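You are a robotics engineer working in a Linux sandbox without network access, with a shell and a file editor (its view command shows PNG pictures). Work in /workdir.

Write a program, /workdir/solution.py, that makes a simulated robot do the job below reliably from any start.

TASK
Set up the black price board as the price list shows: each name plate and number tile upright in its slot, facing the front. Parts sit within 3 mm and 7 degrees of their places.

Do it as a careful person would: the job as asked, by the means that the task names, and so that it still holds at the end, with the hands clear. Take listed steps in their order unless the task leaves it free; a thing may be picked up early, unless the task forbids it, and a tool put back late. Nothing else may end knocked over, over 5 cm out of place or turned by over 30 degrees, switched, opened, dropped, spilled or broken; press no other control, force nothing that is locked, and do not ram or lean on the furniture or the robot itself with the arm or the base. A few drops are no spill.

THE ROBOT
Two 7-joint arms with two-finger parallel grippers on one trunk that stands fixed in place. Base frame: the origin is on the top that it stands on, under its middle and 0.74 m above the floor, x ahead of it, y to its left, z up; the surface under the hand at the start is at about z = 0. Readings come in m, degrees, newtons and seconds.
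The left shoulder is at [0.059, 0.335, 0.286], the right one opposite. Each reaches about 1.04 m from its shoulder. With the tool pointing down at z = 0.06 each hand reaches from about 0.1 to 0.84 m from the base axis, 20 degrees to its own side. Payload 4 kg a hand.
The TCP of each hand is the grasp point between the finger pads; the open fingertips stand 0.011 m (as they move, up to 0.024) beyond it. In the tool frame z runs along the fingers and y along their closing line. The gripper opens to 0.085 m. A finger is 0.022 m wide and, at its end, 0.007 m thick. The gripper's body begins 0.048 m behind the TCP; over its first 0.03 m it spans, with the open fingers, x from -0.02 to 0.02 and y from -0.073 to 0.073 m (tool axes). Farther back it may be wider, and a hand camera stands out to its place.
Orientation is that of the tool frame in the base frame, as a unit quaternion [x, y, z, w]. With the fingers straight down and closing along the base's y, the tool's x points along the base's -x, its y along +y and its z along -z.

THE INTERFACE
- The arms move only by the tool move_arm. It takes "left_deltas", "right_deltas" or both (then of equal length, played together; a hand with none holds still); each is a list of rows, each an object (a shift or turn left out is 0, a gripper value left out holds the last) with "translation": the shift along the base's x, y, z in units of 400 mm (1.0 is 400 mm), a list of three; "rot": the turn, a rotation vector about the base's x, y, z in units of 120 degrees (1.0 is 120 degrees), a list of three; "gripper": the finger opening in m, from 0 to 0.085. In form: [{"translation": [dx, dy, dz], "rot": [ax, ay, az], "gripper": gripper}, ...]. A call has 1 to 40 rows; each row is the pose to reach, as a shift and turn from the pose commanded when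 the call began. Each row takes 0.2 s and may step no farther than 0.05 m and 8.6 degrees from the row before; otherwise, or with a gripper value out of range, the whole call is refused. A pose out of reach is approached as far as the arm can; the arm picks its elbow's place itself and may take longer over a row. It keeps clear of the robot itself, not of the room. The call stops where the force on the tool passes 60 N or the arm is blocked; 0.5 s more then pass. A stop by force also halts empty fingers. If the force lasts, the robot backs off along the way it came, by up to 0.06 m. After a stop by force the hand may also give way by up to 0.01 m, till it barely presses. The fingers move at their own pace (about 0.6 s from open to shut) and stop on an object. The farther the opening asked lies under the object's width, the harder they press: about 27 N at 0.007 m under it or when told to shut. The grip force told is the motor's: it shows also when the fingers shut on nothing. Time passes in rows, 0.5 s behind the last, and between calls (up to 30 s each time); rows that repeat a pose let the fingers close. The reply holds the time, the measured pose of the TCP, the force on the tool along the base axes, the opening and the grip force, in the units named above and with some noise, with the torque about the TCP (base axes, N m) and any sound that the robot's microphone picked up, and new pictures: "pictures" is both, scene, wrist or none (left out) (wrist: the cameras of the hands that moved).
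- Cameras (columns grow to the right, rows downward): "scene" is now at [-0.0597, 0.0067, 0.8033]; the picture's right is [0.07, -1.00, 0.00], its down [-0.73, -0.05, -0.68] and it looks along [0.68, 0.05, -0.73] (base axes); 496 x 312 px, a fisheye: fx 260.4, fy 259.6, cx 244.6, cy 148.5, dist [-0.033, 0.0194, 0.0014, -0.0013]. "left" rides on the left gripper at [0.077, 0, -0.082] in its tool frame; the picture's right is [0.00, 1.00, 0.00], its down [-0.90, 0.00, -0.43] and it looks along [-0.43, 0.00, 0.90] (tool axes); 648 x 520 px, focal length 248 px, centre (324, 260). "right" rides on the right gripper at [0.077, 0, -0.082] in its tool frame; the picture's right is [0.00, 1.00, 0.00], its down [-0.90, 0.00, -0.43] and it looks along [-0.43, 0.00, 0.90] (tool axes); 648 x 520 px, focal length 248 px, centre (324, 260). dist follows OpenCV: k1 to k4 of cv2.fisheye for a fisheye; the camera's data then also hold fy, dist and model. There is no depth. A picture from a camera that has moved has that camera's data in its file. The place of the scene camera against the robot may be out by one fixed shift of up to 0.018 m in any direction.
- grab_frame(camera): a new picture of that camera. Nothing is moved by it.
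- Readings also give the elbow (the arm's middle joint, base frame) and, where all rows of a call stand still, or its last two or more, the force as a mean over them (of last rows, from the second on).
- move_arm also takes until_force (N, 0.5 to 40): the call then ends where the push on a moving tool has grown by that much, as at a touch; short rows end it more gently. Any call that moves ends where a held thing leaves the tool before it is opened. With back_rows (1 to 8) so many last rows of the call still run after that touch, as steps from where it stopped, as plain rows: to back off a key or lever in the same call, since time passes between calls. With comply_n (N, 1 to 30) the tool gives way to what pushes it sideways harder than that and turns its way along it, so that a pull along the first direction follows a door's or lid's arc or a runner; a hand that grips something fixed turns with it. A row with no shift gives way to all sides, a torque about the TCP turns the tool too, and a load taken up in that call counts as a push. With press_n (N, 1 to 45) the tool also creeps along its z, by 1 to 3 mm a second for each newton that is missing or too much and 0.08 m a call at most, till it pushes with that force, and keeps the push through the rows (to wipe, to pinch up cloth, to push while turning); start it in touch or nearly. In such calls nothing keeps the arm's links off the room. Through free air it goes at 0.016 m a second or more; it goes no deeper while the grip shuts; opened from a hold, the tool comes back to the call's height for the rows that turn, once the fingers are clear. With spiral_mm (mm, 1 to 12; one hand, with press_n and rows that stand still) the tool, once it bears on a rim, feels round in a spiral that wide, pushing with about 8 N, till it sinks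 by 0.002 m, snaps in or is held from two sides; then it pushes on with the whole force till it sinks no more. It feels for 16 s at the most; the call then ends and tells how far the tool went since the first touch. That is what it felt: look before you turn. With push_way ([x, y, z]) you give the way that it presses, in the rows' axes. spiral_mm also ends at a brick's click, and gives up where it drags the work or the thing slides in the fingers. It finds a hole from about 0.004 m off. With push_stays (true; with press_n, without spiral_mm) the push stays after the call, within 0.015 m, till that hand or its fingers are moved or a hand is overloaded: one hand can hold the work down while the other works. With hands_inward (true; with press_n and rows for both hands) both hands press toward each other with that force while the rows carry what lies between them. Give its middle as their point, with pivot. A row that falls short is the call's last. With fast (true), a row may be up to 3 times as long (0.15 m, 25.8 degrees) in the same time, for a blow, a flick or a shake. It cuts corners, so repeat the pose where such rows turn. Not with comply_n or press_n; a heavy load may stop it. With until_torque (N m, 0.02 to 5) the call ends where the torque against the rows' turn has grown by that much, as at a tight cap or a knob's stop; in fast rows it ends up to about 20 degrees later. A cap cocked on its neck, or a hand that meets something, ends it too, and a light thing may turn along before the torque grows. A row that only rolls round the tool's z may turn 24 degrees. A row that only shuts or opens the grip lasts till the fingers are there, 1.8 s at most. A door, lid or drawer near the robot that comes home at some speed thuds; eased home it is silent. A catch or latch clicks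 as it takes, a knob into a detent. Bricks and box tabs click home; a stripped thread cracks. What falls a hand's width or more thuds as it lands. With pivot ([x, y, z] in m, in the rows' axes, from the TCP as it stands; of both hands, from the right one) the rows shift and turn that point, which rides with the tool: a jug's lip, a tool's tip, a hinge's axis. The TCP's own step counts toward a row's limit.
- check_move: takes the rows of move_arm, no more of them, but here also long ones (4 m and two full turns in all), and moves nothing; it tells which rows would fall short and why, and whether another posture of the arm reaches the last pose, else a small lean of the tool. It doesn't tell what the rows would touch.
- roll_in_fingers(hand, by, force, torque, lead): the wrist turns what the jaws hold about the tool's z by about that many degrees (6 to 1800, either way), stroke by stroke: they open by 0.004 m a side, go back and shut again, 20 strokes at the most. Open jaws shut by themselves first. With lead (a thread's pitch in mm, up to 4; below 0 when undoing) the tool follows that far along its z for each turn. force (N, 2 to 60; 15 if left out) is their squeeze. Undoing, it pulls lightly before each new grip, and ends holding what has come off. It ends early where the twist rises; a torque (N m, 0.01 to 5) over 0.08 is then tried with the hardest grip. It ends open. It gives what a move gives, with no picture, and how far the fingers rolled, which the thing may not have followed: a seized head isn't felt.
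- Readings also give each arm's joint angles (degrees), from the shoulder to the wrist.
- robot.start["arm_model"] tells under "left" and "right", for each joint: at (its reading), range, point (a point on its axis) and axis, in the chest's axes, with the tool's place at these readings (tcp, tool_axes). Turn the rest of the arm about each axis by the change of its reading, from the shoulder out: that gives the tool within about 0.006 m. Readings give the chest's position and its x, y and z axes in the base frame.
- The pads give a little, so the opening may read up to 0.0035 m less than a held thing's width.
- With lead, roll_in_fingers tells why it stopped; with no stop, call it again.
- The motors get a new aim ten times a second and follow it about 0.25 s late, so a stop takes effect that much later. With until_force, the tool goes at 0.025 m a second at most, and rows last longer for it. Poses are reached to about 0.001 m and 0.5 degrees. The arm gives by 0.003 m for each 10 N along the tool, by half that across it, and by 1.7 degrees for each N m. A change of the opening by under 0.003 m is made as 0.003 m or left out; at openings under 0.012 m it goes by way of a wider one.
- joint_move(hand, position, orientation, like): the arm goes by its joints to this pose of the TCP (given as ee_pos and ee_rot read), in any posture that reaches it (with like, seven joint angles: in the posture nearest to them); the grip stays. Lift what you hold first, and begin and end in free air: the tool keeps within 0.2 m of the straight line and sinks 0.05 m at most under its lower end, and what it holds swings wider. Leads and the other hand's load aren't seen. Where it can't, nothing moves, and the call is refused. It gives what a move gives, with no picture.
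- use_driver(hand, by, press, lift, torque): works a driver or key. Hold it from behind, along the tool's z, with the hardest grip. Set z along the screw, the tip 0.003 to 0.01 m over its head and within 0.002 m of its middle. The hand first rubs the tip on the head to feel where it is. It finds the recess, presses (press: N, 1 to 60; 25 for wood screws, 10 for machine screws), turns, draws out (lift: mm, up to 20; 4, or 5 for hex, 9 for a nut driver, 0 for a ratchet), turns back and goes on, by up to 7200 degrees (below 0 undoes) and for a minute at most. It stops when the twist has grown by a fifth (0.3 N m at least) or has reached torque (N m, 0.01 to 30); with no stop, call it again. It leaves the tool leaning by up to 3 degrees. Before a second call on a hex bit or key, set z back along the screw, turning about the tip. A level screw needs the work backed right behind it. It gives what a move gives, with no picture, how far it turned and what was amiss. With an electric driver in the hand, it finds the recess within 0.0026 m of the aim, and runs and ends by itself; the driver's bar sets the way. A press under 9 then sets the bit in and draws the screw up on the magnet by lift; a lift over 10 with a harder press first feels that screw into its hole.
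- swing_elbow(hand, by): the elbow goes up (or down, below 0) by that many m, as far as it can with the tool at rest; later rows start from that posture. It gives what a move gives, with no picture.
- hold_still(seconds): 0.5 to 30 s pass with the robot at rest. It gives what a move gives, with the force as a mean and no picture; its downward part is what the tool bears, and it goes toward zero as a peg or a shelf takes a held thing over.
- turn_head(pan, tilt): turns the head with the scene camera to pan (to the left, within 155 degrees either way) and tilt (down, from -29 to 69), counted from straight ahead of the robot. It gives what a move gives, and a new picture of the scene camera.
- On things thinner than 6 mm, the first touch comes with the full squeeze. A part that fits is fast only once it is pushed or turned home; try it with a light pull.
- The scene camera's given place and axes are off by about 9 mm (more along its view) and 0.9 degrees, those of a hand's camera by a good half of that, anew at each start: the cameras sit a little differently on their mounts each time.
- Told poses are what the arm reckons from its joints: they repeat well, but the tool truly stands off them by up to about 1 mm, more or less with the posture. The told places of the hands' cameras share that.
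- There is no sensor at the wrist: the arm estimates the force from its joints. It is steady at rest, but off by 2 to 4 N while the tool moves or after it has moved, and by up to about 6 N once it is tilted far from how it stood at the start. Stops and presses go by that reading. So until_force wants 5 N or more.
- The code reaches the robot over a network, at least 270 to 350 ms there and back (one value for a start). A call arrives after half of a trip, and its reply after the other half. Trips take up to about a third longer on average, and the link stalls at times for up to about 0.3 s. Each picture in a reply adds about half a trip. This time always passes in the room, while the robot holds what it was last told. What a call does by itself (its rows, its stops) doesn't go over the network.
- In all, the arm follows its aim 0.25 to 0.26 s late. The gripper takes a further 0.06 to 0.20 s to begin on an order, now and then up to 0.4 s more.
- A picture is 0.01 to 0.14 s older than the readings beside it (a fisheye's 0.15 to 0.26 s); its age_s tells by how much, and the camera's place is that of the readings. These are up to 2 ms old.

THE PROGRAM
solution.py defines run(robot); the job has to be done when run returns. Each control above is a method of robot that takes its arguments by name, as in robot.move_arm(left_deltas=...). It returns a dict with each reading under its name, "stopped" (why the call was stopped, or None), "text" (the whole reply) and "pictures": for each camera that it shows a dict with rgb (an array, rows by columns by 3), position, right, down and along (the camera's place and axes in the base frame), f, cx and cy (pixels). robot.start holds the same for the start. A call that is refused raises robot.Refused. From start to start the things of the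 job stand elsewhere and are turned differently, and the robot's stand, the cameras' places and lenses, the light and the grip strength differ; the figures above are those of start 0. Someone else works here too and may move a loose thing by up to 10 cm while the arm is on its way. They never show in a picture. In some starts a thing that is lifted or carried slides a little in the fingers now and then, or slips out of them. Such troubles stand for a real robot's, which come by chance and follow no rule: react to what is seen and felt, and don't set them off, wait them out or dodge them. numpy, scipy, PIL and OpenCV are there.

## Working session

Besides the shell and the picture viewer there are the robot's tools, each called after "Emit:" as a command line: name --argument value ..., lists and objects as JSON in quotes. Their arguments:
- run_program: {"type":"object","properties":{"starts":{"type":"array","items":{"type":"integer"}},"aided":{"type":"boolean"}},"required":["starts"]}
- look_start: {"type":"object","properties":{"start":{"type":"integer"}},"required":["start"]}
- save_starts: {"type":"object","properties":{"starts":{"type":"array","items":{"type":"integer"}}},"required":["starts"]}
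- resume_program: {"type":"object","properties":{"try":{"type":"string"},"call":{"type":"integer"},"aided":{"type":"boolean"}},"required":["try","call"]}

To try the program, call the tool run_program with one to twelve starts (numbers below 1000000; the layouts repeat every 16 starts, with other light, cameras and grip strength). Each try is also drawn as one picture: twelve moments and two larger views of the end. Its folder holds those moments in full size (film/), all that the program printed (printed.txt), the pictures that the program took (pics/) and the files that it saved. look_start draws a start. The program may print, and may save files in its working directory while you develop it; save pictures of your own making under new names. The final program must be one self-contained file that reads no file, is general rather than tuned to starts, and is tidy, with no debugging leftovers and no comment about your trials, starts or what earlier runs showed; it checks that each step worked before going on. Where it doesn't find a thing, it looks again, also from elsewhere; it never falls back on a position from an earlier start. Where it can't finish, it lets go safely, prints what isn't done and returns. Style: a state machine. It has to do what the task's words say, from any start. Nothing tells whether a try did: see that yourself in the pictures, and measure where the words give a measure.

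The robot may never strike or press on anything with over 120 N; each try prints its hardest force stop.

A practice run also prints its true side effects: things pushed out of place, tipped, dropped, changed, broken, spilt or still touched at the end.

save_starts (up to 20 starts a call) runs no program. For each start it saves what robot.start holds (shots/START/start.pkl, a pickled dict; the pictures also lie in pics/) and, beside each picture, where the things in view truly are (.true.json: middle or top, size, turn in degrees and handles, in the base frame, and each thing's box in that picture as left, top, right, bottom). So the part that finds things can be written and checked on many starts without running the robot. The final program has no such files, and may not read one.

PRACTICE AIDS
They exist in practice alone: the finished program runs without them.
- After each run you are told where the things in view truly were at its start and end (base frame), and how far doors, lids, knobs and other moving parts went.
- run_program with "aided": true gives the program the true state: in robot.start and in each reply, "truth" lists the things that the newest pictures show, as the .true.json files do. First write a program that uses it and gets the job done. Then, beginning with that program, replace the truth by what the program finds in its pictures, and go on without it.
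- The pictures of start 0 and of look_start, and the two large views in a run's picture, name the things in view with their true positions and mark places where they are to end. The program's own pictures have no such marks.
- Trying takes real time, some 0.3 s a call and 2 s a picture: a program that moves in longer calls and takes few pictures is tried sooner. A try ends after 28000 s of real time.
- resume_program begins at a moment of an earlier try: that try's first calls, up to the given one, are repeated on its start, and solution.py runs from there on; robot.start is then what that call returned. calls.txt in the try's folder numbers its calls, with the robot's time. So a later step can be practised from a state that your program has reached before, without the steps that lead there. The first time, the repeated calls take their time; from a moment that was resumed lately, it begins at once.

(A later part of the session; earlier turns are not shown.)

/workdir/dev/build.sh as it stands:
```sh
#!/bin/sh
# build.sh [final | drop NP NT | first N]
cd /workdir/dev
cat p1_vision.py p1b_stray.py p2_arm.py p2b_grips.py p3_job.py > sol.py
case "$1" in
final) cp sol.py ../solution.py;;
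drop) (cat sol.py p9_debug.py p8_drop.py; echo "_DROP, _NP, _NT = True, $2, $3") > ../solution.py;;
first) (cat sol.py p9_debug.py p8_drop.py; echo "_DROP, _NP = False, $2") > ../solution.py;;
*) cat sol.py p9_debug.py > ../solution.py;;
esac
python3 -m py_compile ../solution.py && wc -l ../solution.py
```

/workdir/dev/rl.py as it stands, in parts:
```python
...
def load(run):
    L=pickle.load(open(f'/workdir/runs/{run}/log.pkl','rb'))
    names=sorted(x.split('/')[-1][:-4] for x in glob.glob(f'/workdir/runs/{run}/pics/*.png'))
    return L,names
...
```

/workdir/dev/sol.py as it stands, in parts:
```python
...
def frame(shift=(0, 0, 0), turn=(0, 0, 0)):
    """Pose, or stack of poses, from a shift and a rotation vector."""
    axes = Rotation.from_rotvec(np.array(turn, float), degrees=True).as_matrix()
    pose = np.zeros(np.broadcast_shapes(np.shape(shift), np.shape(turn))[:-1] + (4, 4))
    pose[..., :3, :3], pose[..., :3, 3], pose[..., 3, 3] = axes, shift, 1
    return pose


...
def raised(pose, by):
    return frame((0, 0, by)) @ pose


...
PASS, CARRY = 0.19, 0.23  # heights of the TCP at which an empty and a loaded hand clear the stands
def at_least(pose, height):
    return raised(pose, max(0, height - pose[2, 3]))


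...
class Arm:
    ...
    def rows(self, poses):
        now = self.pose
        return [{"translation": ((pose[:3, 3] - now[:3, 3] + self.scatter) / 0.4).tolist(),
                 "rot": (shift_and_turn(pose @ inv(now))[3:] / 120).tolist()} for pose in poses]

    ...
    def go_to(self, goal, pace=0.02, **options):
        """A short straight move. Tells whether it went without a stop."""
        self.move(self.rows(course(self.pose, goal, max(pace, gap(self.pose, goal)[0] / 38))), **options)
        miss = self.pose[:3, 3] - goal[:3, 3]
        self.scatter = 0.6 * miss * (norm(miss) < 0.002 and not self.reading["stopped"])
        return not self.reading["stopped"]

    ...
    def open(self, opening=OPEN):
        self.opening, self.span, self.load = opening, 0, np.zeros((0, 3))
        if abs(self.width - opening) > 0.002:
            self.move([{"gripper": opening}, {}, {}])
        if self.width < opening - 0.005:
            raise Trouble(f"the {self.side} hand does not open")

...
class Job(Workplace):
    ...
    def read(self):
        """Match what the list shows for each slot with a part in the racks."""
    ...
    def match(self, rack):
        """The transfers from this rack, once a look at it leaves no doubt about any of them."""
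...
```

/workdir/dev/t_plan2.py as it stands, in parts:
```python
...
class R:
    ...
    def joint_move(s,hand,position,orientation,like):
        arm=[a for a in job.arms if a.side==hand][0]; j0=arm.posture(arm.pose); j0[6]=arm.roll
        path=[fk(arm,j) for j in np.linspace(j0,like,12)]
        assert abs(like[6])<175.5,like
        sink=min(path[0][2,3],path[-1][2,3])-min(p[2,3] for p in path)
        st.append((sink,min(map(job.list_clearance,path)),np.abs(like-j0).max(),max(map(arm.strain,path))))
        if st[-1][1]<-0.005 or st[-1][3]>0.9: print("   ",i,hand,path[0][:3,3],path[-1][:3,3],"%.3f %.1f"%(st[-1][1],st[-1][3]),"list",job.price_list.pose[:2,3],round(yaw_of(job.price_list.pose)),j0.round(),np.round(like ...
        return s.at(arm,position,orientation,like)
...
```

```bash
cd /workdir/runs; grep -n -m1 TROUBLE 028_start108/debug.txt; awk '/^APPROACH/{n++} n>=3' 028_start108/debug.txt | grep -v 'check\b.*every row' | sed 's/  */ /g' | cut -c1-230 | head -70
```

```text
332:TROUBLE RELEASE Trouble('the left hand did not get where it should')
APPROACH #215 t=311.5 cpu=29 ('numbe4', '->', 'price2', 'price2', 'left', 'span 0.008 tip [ 2. -0. 8.] z [ 0.14 -0. -0.99] cam [ 63. -0. 124.]')
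 #216 t=330.1 join left 0 [0.2274, 0.4217, 0.2756] w 0.0237 F [1.3, -1.4, 1.2] j [-38 -14 0 124 -6 70 59] 
 #217 t=333.7 join left 0 [0.2546, 0.2045, 0.191] w 0.0237 F [0.0, -0.6, 1.3] j [ 14 -2 -8 134 -12 47 88] 
 #218 pic left 27
 sight number rack True q0=0.95 qmax=0.95 n=1 [ 238.51 123.75 -100.54] [-0.65 -0.61 -0.4 -0. 0.19 -0.54]
PICK #218 t=333.7 cpu=29 
 #219 t=337.6 move left 12 [0.2533, 0.2047, 0.1321] w 0.0237 F [0.6, -2.4, 2.2] j [ 14 7 -8 140 -13 32 89] 
 err [-0.26 0.1 0.08] [-0.23 0.19 0.04]
 #220 pic left 28
 sight number rack True q0=0.94 qmax=0.94 n=1 [ 238.47 123.62 -100.41] [-0.51 -0.63 -0.28 0.01 0.16 -0.41]
 #221 t=340.4 move left 6 [0.2532, 0.2053, 0.1018] w 0.0237 F [-0.2, -0.6, 1.4] j [ 14 13 -9 144 -14 22 90] 
 err [-0.16 0.65 -0.3 ] [ 0.11 0.01 -0.08]
 #222 t=342.6 move left 5 [0.2534, 0.2052, 0.1021] w 0.0081 F [-0.3, -0.7, 1.6] j [ 14 13 -9 144 -14 22 90] 
 take left span 0.008 tip [ 1. -0. 8.] z [ 0.14 -0. -0.99] cam [ 63. -0. 124.] w 0.0081
 #223 t=344.3 move left 4 [0.2537, 0.2052, 0.1203] w 0.0081 F [-0.1, -0.2, -1.3] j [ 14 9 -9 142 -13 28 89] 
CARRY #223 t=344.3 cpu=29 
 #224 t=346.4 move left 6 [0.2541, 0.2049, 0.2283] w 0.0081 F [1.2, -0.6, 1.8] j [ 13 -6 -8 129 -10 56 85] 
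 #225 t=349.9 join left 0 [0.2084, -0.0336, 0.2289] w 0.0081 F [-0.7, 0.8, -0.1] j [ 61 13 -4 108 -5 53 35] 
 #226 t=352.9 join left 0 [0.163, -0.2721, 0.2295] w 0.0081 F [0.8, 0.0, -0.4] j [79 39 -1 65 -1 68 12] 
 #227 pic left 29
 held share=0.78 n=36 [ 0.4 -0.01 0.3 0.12 0.04 0.19]
 sight price board True q0=0.88 qmax=0.88 n=1 [ 221.43 -197.01 -91.02] [-1. 0.41 -0.22 -0. 0.17 -0.02]
AIM #227 t=352.9 cpu=29 
 #228 t=354.8 move left 1 [0.1774, -0.2716, 0.2295] w 0.0081 F [0.5, -1.0, -0.6] j [77 40 -1 64 -1 69 13] 
 #229 t=361.0 move left 27 [0.1783, -0.2718, 0.0973] w 0.0081 F [0.3, 0.2, 1.1] j [77 47 -2 76 -1 49 14] 
 err [0.12 0.03 0.19] [-0.35 -0.04 0.07]
 #230 pic left 30
 held share=0.85 n=39 [-0.02 0.05 0.48 0.07 0.07 -0.02]
 sight price board True q0=0.83 qmax=0.83 n=1 [ 221.15 -197.32 -91.02] [-0.68 0.14 1.22 0.3 0.32 -0.02]
INSERT #230 t=361.0 cpu=30 
 #231 t=363.3 move left 4 [0.1663, -0.2719, 0.0955] w 0.0081 F [0.5, -1.3, -1.7] j [78 47 -2 76 0 49 12] 
 err [4.92 0.17 0.95] [-0.26 0.18 -0.2 ]
 #232 t=365.6 move left 11 [0.1644, -0.2723, 0.0863] w 0.0081 F [1.2, -2.6, 3.4] j [78 48 -2 77 0 48 12] 
 err [ 2.69 -0.64 15.76] [-0. -0.16 0.01]
 #233 t=371.1 move left 3 [0.1633, -0.2712, 0.0725] w 0.0081 F [0.4, -1.3, 2.0] j [76 48 -4 78 -2 45 13] stopped in row 3 (left hand): it sank and bears again, or is held from two sides; the commanded pose is now the measured one 
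 STOPPED stopped in row 3 (left hand): it sank and bears again, or is held from two sides; the commanded pose is now the measured one
 SPIRAL ['the left tool went since the first touch: [-0.0012, 0.0011, -0.0137]', 'stopped in row 3 (left hand): it sank and bears again, or is held from two sides; the commanded pose is now the measured one']
RELEASE #233 t=371.1 cpu=30 
 #234 t=372.9 move left 3 [0.1633, -0.2714, 0.0725] w 0.0237 F [0.9, -1.5, 1.2] j [76 48 -4 78 -2 45 13] 
 #235 t=374.4 move left 6 [0.1633, -0.2716, 0.1165] w 0.0237 F [1.3, -1.8, -0.4] j [76 45 -4 76 -1 51 13] 
TROUBLE RELEASE Trouble('the left hand did not get where it should')
SEEK #235 t=374.4 cpu=30 
 #236 t=375.6 move left 4 [0.1633, -0.2716, 0.1162] w 0.0237 F [1.3, -1.8, -0.3] j [76 45 -4 76 -1 51 13] 
TROUBLE SEEK Trouble('the left hand did not get where it should')
SEEK #236 t=375.6 cpu=30 
 #237 t=376.7 move left 4 [0.1633, -0.2716, 0.1162] w 0.0237 F [1.3, -1.9, -0.2] j [76 45 -4 76 -1 51 13] 
TROUBLE SEEK Trouble('the left hand did not get where it should')
SEEK #237 t=376.7 cpu=30 
 #238 t=377.8 move left 4 [0.1633, -0.2716, 0.1162] w 0.0237 F [1.4, -1.9, -0.2] j [76 45 -4 76 -1 51 13] 
TROUBLE SEEK Trouble('the left hand did not get where it should')
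SEEK #238 t=377.8 cpu=30 
 #239 t=379.0 move left 4 [0.1633, -0.2716, 0.1162] w 0.0237 F [1.3, -1.9, -0.2] j [76 45 -4 76 -1 51 13] 
TROUBLE SEEK Trouble('the left hand did not get where it should')
SEEK #239 t=379.0 cpu=30 
 #240 t=380.2 move left 4 [0.1633, -0.2716, 0.1162] w 0.0237 F [1.5, -1.8, -0.2] j [76 45 -4 76 -1 51 13] 
TROUBLE SEEK Trouble('the left hand did not get where it should')
SEEK #240 t=380.2 cpu=30 
 #241 t=381.3 move left 4 [0.1633, -0.2717, 0.1162] w 0.0237 F [1.4, -1.8, -0.2] j [76 45 -4 76 -1 51 13] 
TROUBLE SEEK Trouble('the left hand did not get where it should')
SEEK #241 t=381.3 cpu=30 
 #242 t=382.5 move left 4 [0.1633, -0.2717, 0.1162] w 0.0237 F [1.4, -2.0, -0.3] j [76 45 -4 76 -1 51 13] 
TROUBLE SEEK Trouble('the left hand did not get where it should')
SEEK #242 t=382.5 cpu=30 
 #243 t=383.7 move left 4 [0.1633, -0.2717, 0.1162] w 0.0237 F [1.4, -1.8, -0.3] j [76 45 -4 76 -1 51 13] 
TROUBLE SEEK Trouble('the left hand did not get where it should')
SEEK #243 t=383.7 cpu=30 
 #244 t=384.8 move left 4 [0.1633, -0.2717, 0.1162] w 0.0237 F [1.4, -1.9, -0.3] j [76 45 -4 76 -1 51 13] 
TROUBLE SEEK Trouble('the left hand did not get where it should')
SEEK #244 t=384.8 cpu=30 
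 #245 t=385.9 move left 4 [0.1633, -0.2717, 0.1162] w 0.0237 F [1.4, -1.9, -0.3] j [76 45 -4 76 -1 51 13] 
```

```bash
cd /workdir/runs; sed 's/  */ /g' 028_start110/debug.txt | cut -c1-170 | head -52
```

```text
SURVEY #0 t=0 cpu=1 
 sight price board False q0=0.14 qmax=0.24 n=8 
 sight number rack False q0=0.19 qmax=0.27 n=8 
 sight plate rack False q0=0.26 qmax=0.28 n=8 
 sight price list True q0=0.88 qmax=0.88 n=8 [573.86 0.12 -89.43] 
 sight price board True q0=0.99 qmax=0.99 n=8 [366.83 -58.97 -89.96] 
 sight number rack False q0=0.26 qmax=0.28 n=8 
 sight plate rack True q0=0.67 qmax=0.67 n=8 [ 347.17 -385.41 -102.24] 
 #1 t=10.9 move left 3 [0.4645, 0.2818, 0.273] w 0.0236 F [0.0, -0.1, 0.2] j [-38 32 -71 93 30 77 143] 
 #2 t=12.8 move right 3 [0.4441, -0.1208, 0.3101] w 0.0236 F [0.0, -0.3, -0.1] j [ 5 22 -34 83 12 79 140] 
 #3 t=17.6 join right 0 [0.3216, -0.3805, 0.3353] w 0.0236 F [-0.8, 1.8, -0.9] j [ -8 -5 1 106 2 80 66] 
 #4 t=21.9 join right 0 [0.1997, -0.6402, 0.36] w 0.0236 F [-1.0, 1.7, -0.7] j [-56 4 10 93 0 83 2] 
 #5 t=35.5 join left 0 [0.3006, 0.2532, 0.4179] w 0.0236 F [-0.8, 0.2, 0.9] j [ 16 -8 -1 94 0 95 -107] 
 #6 pic left 1
 sight number rack True q0=0.93 qmax=0.93 n=8 [279.17 283.56 -72.02] [-9.97 0.26 16.1 0.09 0.29 -0.02]
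CALIBRATE #6 t=35.5 cpu=11 
 #7 t=49.5 join left 0 [0.4366, -0.0871, 0.2243] w 0.0236 F [-0.5, 1.1, 0.7] j [ 48 38 1 67 -1 75 108] 
 #8 pic left 2
 sight price board False q0=0.28 qmax=0.28 n=9 
 #9 t=56.5 join left 0 [0.34, 0.116, 0.2005] w 0.0236 F [-1.1, -0.8, 1.1] j [ 34 4 1 129 -9 31 70] 
 #10 pic left 3
 sight price board False q0=0.37 qmax=0.37 n=9 
 #11 t=63.5 join left 0 [0.3189, 0.0013, 0.2246] w 0.0236 F [0.3, 0.8, 0.9] j [51 20 -1 99 0 62 0] 
 #12 pic left 4
 sight price board False q0=0.24 qmax=0.33 n=9 
 #13 t=70.8 join left 0 [0.26, -0.0679, 0.2008] w 0.0236 F [0.5, 0.1, 0.2] j [ 67 14 2 114 4 33 -63] 
 #14 pic left 5
 sight price board True q0=0.25 qmax=0.65 n=9 [366.03 -54.99 -89.43] [-4.91 6.11 16.61 0.26 -0.05 -0.43]
 #15 t=77.3 join left 0 [0.319, -0.0566, 0.2446] w 0.0236 F [-0.4, -0.7, 0.1] j [ 57 24 2 87 -1 69 -108] 
 #16 pic left 6
 sight price board True q0=0.95 qmax=0.95 n=1 [363. -51.7 -89.43] [-8.25 3.15 16.1 -0.04 0.3 -0.43]
 #17 t=81.3 join left 0 [0.2592, 0.2919, 0.3025] w 0.0236 F [-1.9, 0.0, 0.7] j [ 10 -14 0 119 0 75 -69] 
 #18 t=85.9 join left 0 [0.2001, 0.6407, 0.3601] w 0.0236 F [0.3, -1.1, 0.8] j [-62 4 4 93 0 84 1] 
 #19 t=89.3 join right 0 [0.2425, -0.3458, 0.3884] w 0.0236 F [0.9, 1.2, 0.4] j [ -4 -18 0 106 0 92 -28] 
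 #20 t=92.9 join right 0 [0.2856, -0.0508, 0.418] w 0.0236 F [-0.9, -0.4, 0.5] j [ 49 6 -2 79 0 94 -52] 
 #21 pic right 7
 sight price board True q0=0.99 qmax=0.99 n=1 [354.36 -61.12 -90.49] [ 1.02 -5.66 -3.65 -0.35 0.09 -1.49]
TROUBLE CALIBRATE Trouble('the left camera has seen too little of the board')
CALIBRATE #21 t=92.9 cpu=22 
 #22 t=97.2 join right 0 [0.2423, -0.3456, 0.389] w 0.0236 F [-0.6, 1.5, -0.2] j [ -4 -18 1 106 0 92 -28] 
 #23 t=100.9 join right 0 [0.1998, -0.6401, 0.3594] w 0.0236 F [0.2, 2.8, 0.5] j [-64 4 2 93 0 84 1] 
 #24 t=105.4 join left 0 [0.3123, 0.2745, 0.2915] w 0.0236 F [-0.2, 0.6, 1.6] j [ 12 -5 -1 114 1 71 33] 
 #25 t=110.2 join left 0 [0.4246, -0.0912, 0.2241] w 0.0236 F [-1.0, 0.8, 1.2] j [ 49 37 -1 69 0 74 108] 
 #26 pic left 8
 sight price board False q0=0.32 qmax=0.34 n=9 
 #27 t=117.1 join left 0 [0.3313, 0.1146, 0.2011] w 0.0236 F [1.0, -0.6, 1.1] j [ 39 3 5 130 -10 31 72] 
 #28 pic left 9
 sight price board False q0=0.34 qmax=0.34 n=9 
 #29 t=124.2 join left 0 [0.3085, 0.0003, 0.2241] w 0.0236 F [0.1, 0.8, 0.9] j [ 53 19 0 100 0 62 1] 
 #30 pic left 10
 sight price board False q0=0.25 qmax=0.25 n=9 
 #31 t=131.2 join left 0 [0.249, -0.0681, 0.2005] w 0.0236 F [0.3, -0.2, 0.1] j [ 67 14 0 115 5 33 -63] 
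```

```bash
cd /workdir/runs; grep -h 'check' 028_start108/debug.txt | cut -d']' -f2- | sed 's/[0-9.]\+/N/g' | sort | uniq -c | sort -rn | head; grep -h '^APPROACH' 026_start44/debug.txt 028_start108/debug.txt | head -16 | cut -c1-170; grep -h ' mount' 0*/debug.txt | sed 's/.*mount \[//; s/\].*//' | sort -u | python3 -c "
import sys,numpy as np
A=np.array([[float(x) for x in l.split()] for l in sys.stdin]); A=A[np.unique(np.round(A[:,:3]/1.5),axis=0,return_index=True)[1]]; print(len(A),A.std(0).round(2),A.min(0),A.max(0))"; cat ../start0/pics/000_left.json | head -c 600; python3 -c "
import pickle; s=pickle.load(open('/workdir/shots/0/start.pkl','rb')); print(s['arm_model']['left']['range'] if 'range' in s['arm_model']['left'] else s['arm_model']['left'])"
```

```text
     62  every row is in reach
     13  right hand would fall short: row N (row N: joint N at its end (N is at the shoulder); short by N m and N degrees; no clear posture reaches the last pose from here; it does with the tool turned 
     12  left hand would fall short: row N (row N: the arm would meet the robot's body; short by N m and N degrees; no clear posture reaches the last pose from here; it does with the tool turned by [-N
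     10  left hand would fall short: row N (row N: joint N at its end (N is at the shoulder); short by N m and N degrees; no clear posture reaches the last pose from here; it does with the tool turned by
      9  right hand would fall short: row N (row N: joint N at its end (N is at the shoulder); short by N m and N degrees; no clear posture reaches the last pose from here; it does with the tool turned b
      7  left hand would fall short: row N (row N: the arm would meet the robot's body; short by N m and N degrees; no clear posture reaches the last pose from here; it does with the tool turned by [N,
      6  left hand would fall short: row N (row N: the arm would meet the other arm; short by N m and N degrees; no clear posture reaches the last pose from here; it does with the tool turned by [N, N
      5  left hand would fall short: row N (row N: joint N at its end (N is at the shoulder); short by N m and N degrees; no clear posture reaches the last pose from here; it does with the tool turned b
      4  left hand would fall short: row N (row N: the arm would meet the other arm; short by N m and N degrees; no clear posture reaches the last pose from here; it does with the tool turned by [-N, 
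      3  right hand would fall short: row N (row N: joint N at its end (N is at the shoulder); short by N m and N degrees; another posture of the arm reaches the last pose)
APPROACH #111 t=171.4 cpu=18 ('numbe0', '->', 'price9', 'price3', 'right', 'span 0.008 tip [2. 0. 8.] z [ 0.14  0.   -0.99] cam [-89.   0. 103.]')
APPROACH #155 t=245.7 cpu=21 ('price9', '->', 'price3', 'price3', 'right', 'span 0.008 tip [ 8.  0. 17.] z [ 0.64  0.   -0.77] cam [-119.    0.   48.]')
APPROACH #209 t=302.4 cpu=23 ('numbe4', '->', 'price2', 'price2', 'left', 'span 0.008 tip [2. 0. 8.] z [ 0.14  0.   -0.99] cam [-89.   0. 103.]')
APPROACH #236 t=369.6 cpu=24 ('plate2', '->', 'price8', 'price0', 'right', 'span 0.008 tip [-2.  0.  8.] z [-0.14  0.   -0.99] cam [ 89.  -0. 103.]')
APPROACH #308 t=588.1 cpu=39 ('plate3', '->', 'price4', 'price4', 'right', 'span 0.008 tip [-0.  0.  8.] z [-0.  0. -1.] cam [ 77.  -0. 114.]')
APPROACH #327 t=625.8 cpu=40 ('plate0', '->', 'price8', 'price8', 'right', 'span 0.008 tip [-3.  0. 10.] z [-0.28  0.   -0.96] cam [100.  -0.  90.]')
APPROACH #347 t=672.4 cpu=40 ('numbe7', '->', 'price1', 'price1', 'left', 'span 0.008 tip [ 3. -0. 10.] z [ 0.28 -0.   -0.96] cam [ 48.  -0. 133.]')
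APPROACH #368 t=721.6 cpu=41 ('numbe10', '->', 'price5', 'price5', 'left', 'span 0.008 tip [-0.  0.  8.] z [-0.  0. -1.] cam [ 77.  -0. 114.]')
APPROACH #386 t=754.8 cpu=42 ('numbe3', '->', 'price6', 'price6', 'left', 'span 0.008 tip [-0.  0.  8.] z [-0.  0. -1.] cam [ 77.  -0. 114.]')
APPROACH #404 t=792.2 cpu=43 ('numbe6', '->', 'price7', 'price7', 'left', 'span 0.008 tip [ 2. -0.  8.] z [ 0.14 -0.   -0.99] cam [ 63.  -0. 124.]')
APPROACH #422 t=830.1 cpu=43 ('numbe9', '->', 'price9', 'price9', 'left', 'span 0.008 tip [-0.  0.  8.] z [-0.  0. -1.] cam [ 77.  -0. 114.]')
APPROACH #441 t=863.8 cpu=44 ('numbe5', '->', 'price10', 'price10', 'left', 'span 0.008 tip [-0.  0.  8.] z [-0.  0. -1.] cam [ 77.  -0. 114.]')
APPROACH #459 t=900.3 cpu=45 ('numbe11', '->', 'price11', 'price11', 'left', 'span 0.008 tip [ 3. -0. 10.] z [ 0.28 -0.   -0.96] cam [ 48.  -0. 133.]')
APPROACH #113 t=177.4 cpu=23 ('numbe0', '->', 'price9', 'price3', 'right', 'span 0.008 tip [2. 0. 8.] z [ 0.14  0.   -0.99] cam [-89.   0. 103.]')
APPROACH #158 t=253.3 cpu=27 ('price9', '->', 'price3', 'price3', 'right', 'span 0.008 tip [ 8.  0. 17.] z [ 0.64  0.   -0.77] cam [-119.    0.   48.]')
APPROACH #215 t=311.5 cpu=29 ('numbe4', '->', 'price2', 'price2', 'left', 'span 0.008 tip [ 2. -0.  8.] z [ 0.14 -0.   -0.99] cam [ 63.  -0. 124.]')
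78 [3.01 3.46 5.48 0.36 0.3  0.31] [ -6.9  -11.08 -11.59  -0.85  -0.69  -0.91] [ 7.59  6.22 12.06  0.92  0.6   0.79]
{"position": [0.3189, 0.2339, 0.4088], "right": [-0.0033, 1.0, 0.0006], "down": [0.903, 0.0028, 0.4296], "along": [0.4296, 0.002, -0.903], "f": 248.0, "cx": 324.0, "cy": 260.0, "age_s": 0.022}[[-175.0, 175.0], [-126.0, 126.0], [-175.0, 175.0], [2.0, 145.0], [-175.0, 175.0], [-117.0, 117.0], [-175.0, 175.0]]
```

```bash
cd /workdir/runs; grep -h '^      err' 02[3-6]*/debug.txt | sed 's/[][]/ /g; s/err//' | python3 -c "
import sys,numpy as np
A=np.array([[float(x) for x in l.split()] for l in sys.stdin]); d=np.linalg.norm(A[:,:3],axis=1); print(len(A),np.sort(d)[-15:].round(1),np.sort(np.linalg.norm(A[:,3:],axis=1))[-8:].round(1))"
cd /workdir/dev; (cat sol.py; cat <<'E'

def run(robot):
    np.set_printoptions(precision=3, suppress=True, linewidth=200)
    st = dict(robot.start); print([k for k in st], file=open('keys.txt','w'))
    arm = Arm.__new__(Arm); arm.robot, arm.side, arm.reading, arm.scatter, arm.span = robot, 'left', st, np.zeros(3), 0
    f = open('probe.txt', 'w')
    p = arm.pose
    for dx in (0, 0.005, 0.01, 0.015):
        print('path', dx, robot.check_move(left_deltas=arm.rows([frame((dx, 0, z)) @ p for z in np.arange(0, 0.17, 0.01)]))['text'], file=f)
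    for z in np.arange(0, 0.17, 0.02):
        print('single', z, robot.check_move(left_deltas=arm.rows([raised(p, z)]))['text'], file=f)
    arm.go_to(at_least(p, PASS)); print(arm.reading['text'], file=f)
    try:
        r = robot.joint_move(hand='left', position=[0.2, -0.272, 0.23], orientation=st['left_ee_rot'], like=st['left_joint angles']); print(r['text'], file=f)
    except robot.Refused as e: print('refused', e, file=f)
    f.close()
E
) > ../solution.py
```

```text
1106 [  2.3   2.4   2.5   2.6   2.6   2.7   2.7   2.7   3.1   3.3   3.4   3.7
   6.6 169.8 199.9] [0.6 0.6 0.6 0.6 0.6 0.7 0.7 0.7]
```

Emit:
resume_program --try "028_start108" --call 234

```text
start 108: the program ran to its end; ended at 381 s after 15 calls; force stops 0; side effects: none; picture: runs/029_start108/film.png
truly, at the start (base frame, m): price board middle [0.221, -0.198, 0.062], turned -91.0 degrees; number zero tile middle [0.196, 0.214, 0.04], turned -100.0 degrees; number two tile middle [0.167, 0.054, 0.04], turned -100.0 degrees; number three tile middle [0.253, 0.203, 0.07], turned -100.0 degrees; number four tile middle [0.244, 0.15, 0.07], turned -100.0 degrees; number five tile middle [0.234, 0.097, 0.07], turned -100.0 degrees; number five tile middle [0.224, 0.044, 0.07], turned -100.0 degrees; number seven tile middle [0.301, 0.14, 0.1], turned -100.0 degrees; number eight tile middle [0.291, 0.087, 0.1], turned -100.0 degrees; number nine tile middle [0.281, 0.033, 0.1], turned -100.0 degrees; feta name plate middle [0.189, -0.524, 0.092], turned -70.0 degrees; gouda name plate middle [0.238, -0.507, 0.118], turned -70.0 degrees; price list middle [0.538, -0.093, 0.133], turned -94.0 degrees; calculator middle [0.558, -0.68, 0.01], turned -102.0 degrees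; number six tile middle [0.31, 0.193, 0.1], turned -100.0 degrees; plate rack middle [0.165, -0.533, 0.051], turned -70.0 degrees
truly, at the end (base frame, m): price board middle [0.221, -0.198, 0.062], turned -91.0 degrees; number zero tile middle [0.161, -0.32, 0.04], turned -91.0 degrees; number two tile middle [0.167, 0.054, 0.04], turned -100.0 degrees; number three tile middle [0.162, -0.274, 0.04], turned -91.0 degrees; number four tile middle [0.244, 0.15, 0.07], turned -100.0 degrees; number five tile middle [0.234, 0.097, 0.07], turned -100.0 degrees; number five tile middle [0.224, 0.044, 0.07], turned -100.0 degrees; number seven tile middle [0.301, 0.14, 0.1], turned -100.0 degrees; number eight tile middle [0.291, 0.087, 0.1], turned -100.0 degrees; number nine tile middle [0.281, 0.033, 0.1], turned -100.0 degrees; feta name plate middle [0.189, -0.524, 0.092], turned -70.0 degrees; gouda name plate middle [0.238, -0.507, 0.118], turned -70.0 degrees; brie name plate middle [0.092, -0.559, 0.04], turned -70.0 degrees; swiss name plate middle [0.14, -0.542, 0.066], turned -70.0 degrees; plate rack middle [0.165, -0.533, 0.051], turned -70.0 degrees; price list middle [0.538, -0.093, 0.133], turned -94.0 degrees
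```

```bash
cd /workdir/runs; cut -c1-420 029_start108/probe.txt | grep -v '^right_\|^chest\|^head'; cd ../dev; ./build.sh; grep -n '^      err \[ *-\?[0-9]\{2,3\}\.\|err.* -\?[0-9]\{3\}\.\|err.*6\.[0-9]' ../runs/02[3-6]*/debug.txt | head
```

```text
path 0 left hand would fall short: row 6, 7, 8, 9, 10, 11, 12, 13, 14, 15, 16, 17 (row 6: the arm would meet the other arm; short by 0.006 m and 0.0 degrees; another posture of the arm reaches the last pose)
path 0.005 every row is in reach
path 0.01 every row is in reach
path 0.015 every row is in reach
single 0.0 every row is in reach
single 0.02 every row is in reach
single 0.04 every row is in reach
single 0.06 left hand would fall short: row 1 (row 1: the arm would meet the other arm; short by 0.016 m and 0.0 degrees; no clear posture reaches the last pose from here; it does with the tool turned by [-15.0, 0.0, 0.0] degrees about the base axes)
single 0.08 left hand would fall short: row 1 (row 1: the arm would meet the other arm; short by 0.036 m and 0.0 degrees; no clear posture reaches the last pose from here; it does with the tool turned by [-15.0, 0.0, 0.0] degrees about the base axes)
single 0.1 left hand would fall short: row 1 (row 1: the arm would meet the other arm; short by 0.056 m and 0.0 degrees; another posture of the arm reaches the last pose)
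single 0.12 left hand would fall short: row 1 (row 1: the arm would meet the other arm; short by 0.076 m and 0.0 degrees; another posture of the arm reaches the last pose)
single 0.14 left hand would fall short: row 1 (row 1: the arm would meet the other arm; short by 0.096 m and 0.0 degrees; another posture of the arm reaches the last pose)
single 0.16 left hand would fall short: row 1 (row 1: the arm would meet the other arm; short by 0.116 m and 0.0 degrees; another posture of the arm reaches the last pose)
time_s: 379.2
left_ee_pos: [0.1628, -0.2716, 0.1171]
left_ee_rot: [-0.701, 0.709, -0.041, -0.065]
left_contact_force: [-0.2, -0.1, 0.2]
left_torque: [0.08, -0.07, -0.04]
left_width: 0.0237
left_gripper_force: 0.0
left_joint angles: [76.3, 45.0, -3.7, 75.9, -1.3, 51.1, 12.6]
left_elbow: [0.1361, 0.0419, 0.5841]
left hand out of reach, approached as far as the arm can: row 3 (row 3: the arm would meet the other arm; short by 0.015 m and 0.0 degrees)
left joints allow a turn about the tool's z of: [0.0, -220.0]
time_s: 381.2
left_ee_pos: [0.2003, -0.2719, 0.2302]
left_ee_rot: [-0.701, 0.709, -0.042, -0.065]
left_contact_force: [-0.8, -2.6, -1.2]
left_torque: [0.35, -0.09, 0.0]
left_width: 0.0237
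left_gripper_force: 0.1
left_joint angles: [72.4, 40.0, -4.6, 63.4, -1.2, 68.7, 15.2]
left_elbow: [0.1472, 0.074, 0.6082]
1924 ../solution.py
../runs/024_start6/debug.txt:301:      err [ -0.2    0.07 169.76] [-0.  -0.   0.2]
../runs/024_start6/debug.txt:303:      err [ -0.2    0.07 199.86] [-0.  -0.   0.2]
```

```bash
cd /workdir/runs; python3 - <<'E'
import glob,re,numpy as np
for f in sorted(glob.glob('02[3-6]*/debug.txt')):
    L=open(f).read().split('\n'); st=''
    for i,l in enumerate(L):
        if re.match('[A-Z_]+ #',l): st=l.split()[0]; k=0
        if l.startswith('      err'):
            k+=1; v=np.array([float(x) for x in re.sub(r'[][]|err',' ',l).split()])
            if np.linalg.norm(v[:3])>2.2: print(f[:12],st,k,v[:3],re.sub(r'\s+',' ',L[i-1])[:120])
E
sed -n 292,306p 024_start6/debug.txt | sed 's/  */ /g' | cut -c1-200
```

```text
024_start0/d FETCH 3 [-1.4 -1.3 -1.1]  #79 t=237.1 move left 6 [0.459, -0.3003, 0.1471] w 0.0605 F [1.9, -2.0, -1.9] j [ 45 52 -4 65 -35 42 -112] 
024_start5/d SEEK 1 [-0.57 -0.08 -3.4 ]  #361 t=966.5 move left 15 [0.4095, 0.335, 0.0987] w 0.0 F [1.0, -0.7, -0.5] j [ -3 25 -2 122 2 34 119] 
024_start6/d SEEK 1 [-0.24  0.1  -2.64]  #80 t=250.1 move right 15 [0.4463, -0.4955, 0.099] w 0.0 F [-1.1, 1.3, 0.8] j [-19 39 1 94 5 61 17] 
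024_start6/d INSERT 2 [-0.33 -0.05  2.32]  #128 t=384.4 move left 11 [0.3846, -0.1359, 0.1315] w 0.0081 F [-3.0, 0.5, 3.8] j [54 44 -2 74 2 63 32] 
024_start6/d DRAG 1 [-2.0000e-01  7.0000e-02  1.6976e+02]  #192 t=593.6 move left 36 [0.1793, -0.3224, 0.2218] w 0.0 F [-3.2, -0.4, 1.7] j [ 79 56 -2 32 2 92 -50] 
024_start6/d DRAG 2 [-2.0000e-01  7.0000e-02  1.9986e+02]  #193 t=594.6 move left 39 [0.1793, -0.3224, 0.2219] w 0.0 F [-3.0, -0.5, 1.6] j [ 79 56 -2 32 2 92 -50] 
024_start6/d FETCH 3 [-0.2  0.  -2.7]  #250 t=743.3 move left 7 [0.1852, -0.3416, 0.0487] w 0.0599 F [0.8, -1.7, -1.9] j [ 79 65 -2 44 4 70 -46] 
025_start10/ SEEK 1 [ 0.04  0.6  -3.7 ]  #187 t=554.0 move left 15 [0.4234, 0.0994, 0.0977] w 0.0 F [0.7, -0.9, -0.7] j [ 30 32 -2 106 2 42 106] 
025_start10/ INSERT 2 [-0.29 -0.32  2.4 ]  #288 t=811.2 move left 10 [0.3587, -0.1801, 0.1336] w 0.008 F [1.4, -1.0, 2.8] j [54 41 -3 81 -8 49 43] 
025_start12/ SEEK 1 [-0.06  0.26 -3.1 ]  #346 t=893.5 move left 15 [0.4298, 0.2591, 0.0986] w 0.0 F [0.8, 0.3, 0.9] j [ 9 27 -2 117 2 36 -11] 
025_start14/ SEEK 1 [-0.79 -0.22 -3.2 ]  #93 t=286.0 move right 15 [0.2102, 0.0168, 0.0985] w 0.0 F [-0.3, 0.2, -1.6] j [ 64 27 -2 117 1 36 83] 
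025_start15/ INSERT 2 [-0.55 -0.15  2.49]  #388 t=1054.8 move left 10 [0.42, -0.2629, 0.1342] w 0.008 F [-2.3, -2.2, 1.5] j [55 53 -3 56 -5 60 32] 
025_start8/d SEEK 1 [-1.81  3.07 -5.6 ]  #219 t=664.4 move left 14 [0.1394, -0.1856, 0.0964] w 0.0 F [0.9, 1.9, -1.3] j [ 80 41 -1 88 1 52 -21] 
026_start35/ INSERT 2 [ 0.24 -0.39  2.43]  #171 t=433.2 move right 10 [0.3491, -0.1429, 0.1325] w 0.008 F [-2.4, -1.8, 7.6] j [ 25 18 -2 125 -10 34 60] 
026_start43/ INSERT 2 [ 0.56 -0.07  2.69]  #290 t=708.8 move left 10 [0.3687, -0.0698, 0.1309] w 0.008 F [-1.3, 1.6, 3.9] j [ 52 36 0 90 0 54 -53] 
026_start44/ INSERT 2 [ 0.07 -0.6   2.24]  #419 t=826.4 move left 10 [0.2185, -0.3213, 0.1047] w 0.0079 F [-0.3, 1.4, 3.9] j [75 54 -1 58 -1 61 15] 
026_start46/ INSERT 2 [-0.01 -0.05  2.56]  #275 t=642.2 move right 10 [0.4193, -0.1389, 0.1319] w 0.0081 F [-2.1, -0.5, 5.2] j [ 20 25 -2 112 -10 41 76] 
DRAG #185 t=564.4 cpu=55 
 drags 2302 [(np.float64(1.02), 'left', array([ 179.5 , -322.47, 32.04, -173.87, 46.59, 0. ]), array([ 0., 110., 0.]))]
 #186 t=571.9 move right 1 [0.2384, -0.4418, 0.1956] w 0.024 F [-2.4, 2.3, 0.7] j [ -63 6 2 132 -25 61 -129] 
 #187 t=579.5 join right 0 [0.2003, -0.6403, 0.3602] w 0.024 F [0.1, 2.6, 0.0] j [-66 4 0 93 0 84 1] 
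 #188 check ['left'] every row is in reach
 #189 t=585.6 join left 0 [0.1897, 0.1586, 0.2948] w 0.024 F [-1.3, -0.3, 0.7] j [ 51 -10 -2 118 1 74 -71] 
 #190 t=590.4 join left 0 [0.179, -0.3227, 0.2297] w 0.024 F [-2.0, 0.3, 0.9] j [ 79 56 -2 30 2 94 -50] 
 #191 t=592.2 move left 3 [0.1793, -0.3226, 0.2301] w 0.0 F [-2.0, 0.2, 1.0] j [ 79 56 -2 30 2 94 -50] 
 #192 t=593.6 move left 36 [0.1793, -0.3224, 0.2218] w 0.0 F [-3.2, -0.4, 1.7] j [ 79 56 -2 32 2 92 -50] 
 err [ -0.2 0.07 169.76] [-0. -0. 0.2]
 #193 t=594.6 move left 39 [0.1793, -0.3224, 0.2219] w 0.0 F [-3.0, -0.5, 1.6] j [ 79 56 -2 32 2 92 -50] 
 err [ -0.2 0.07 199.86] [-0. -0. 0.2]
TROUBLE DRAG Trouble('the part was not felt where it had been seen')
SEEK #193 t=594.6 cpu=58 
 #194 t=598.3 move left 14 [0.1794, -0.3224, 0.2919] w 0.0 F [-1.9, 0.5, 0.3] j [ 79 62 -2 5 2 112 -50] 
```

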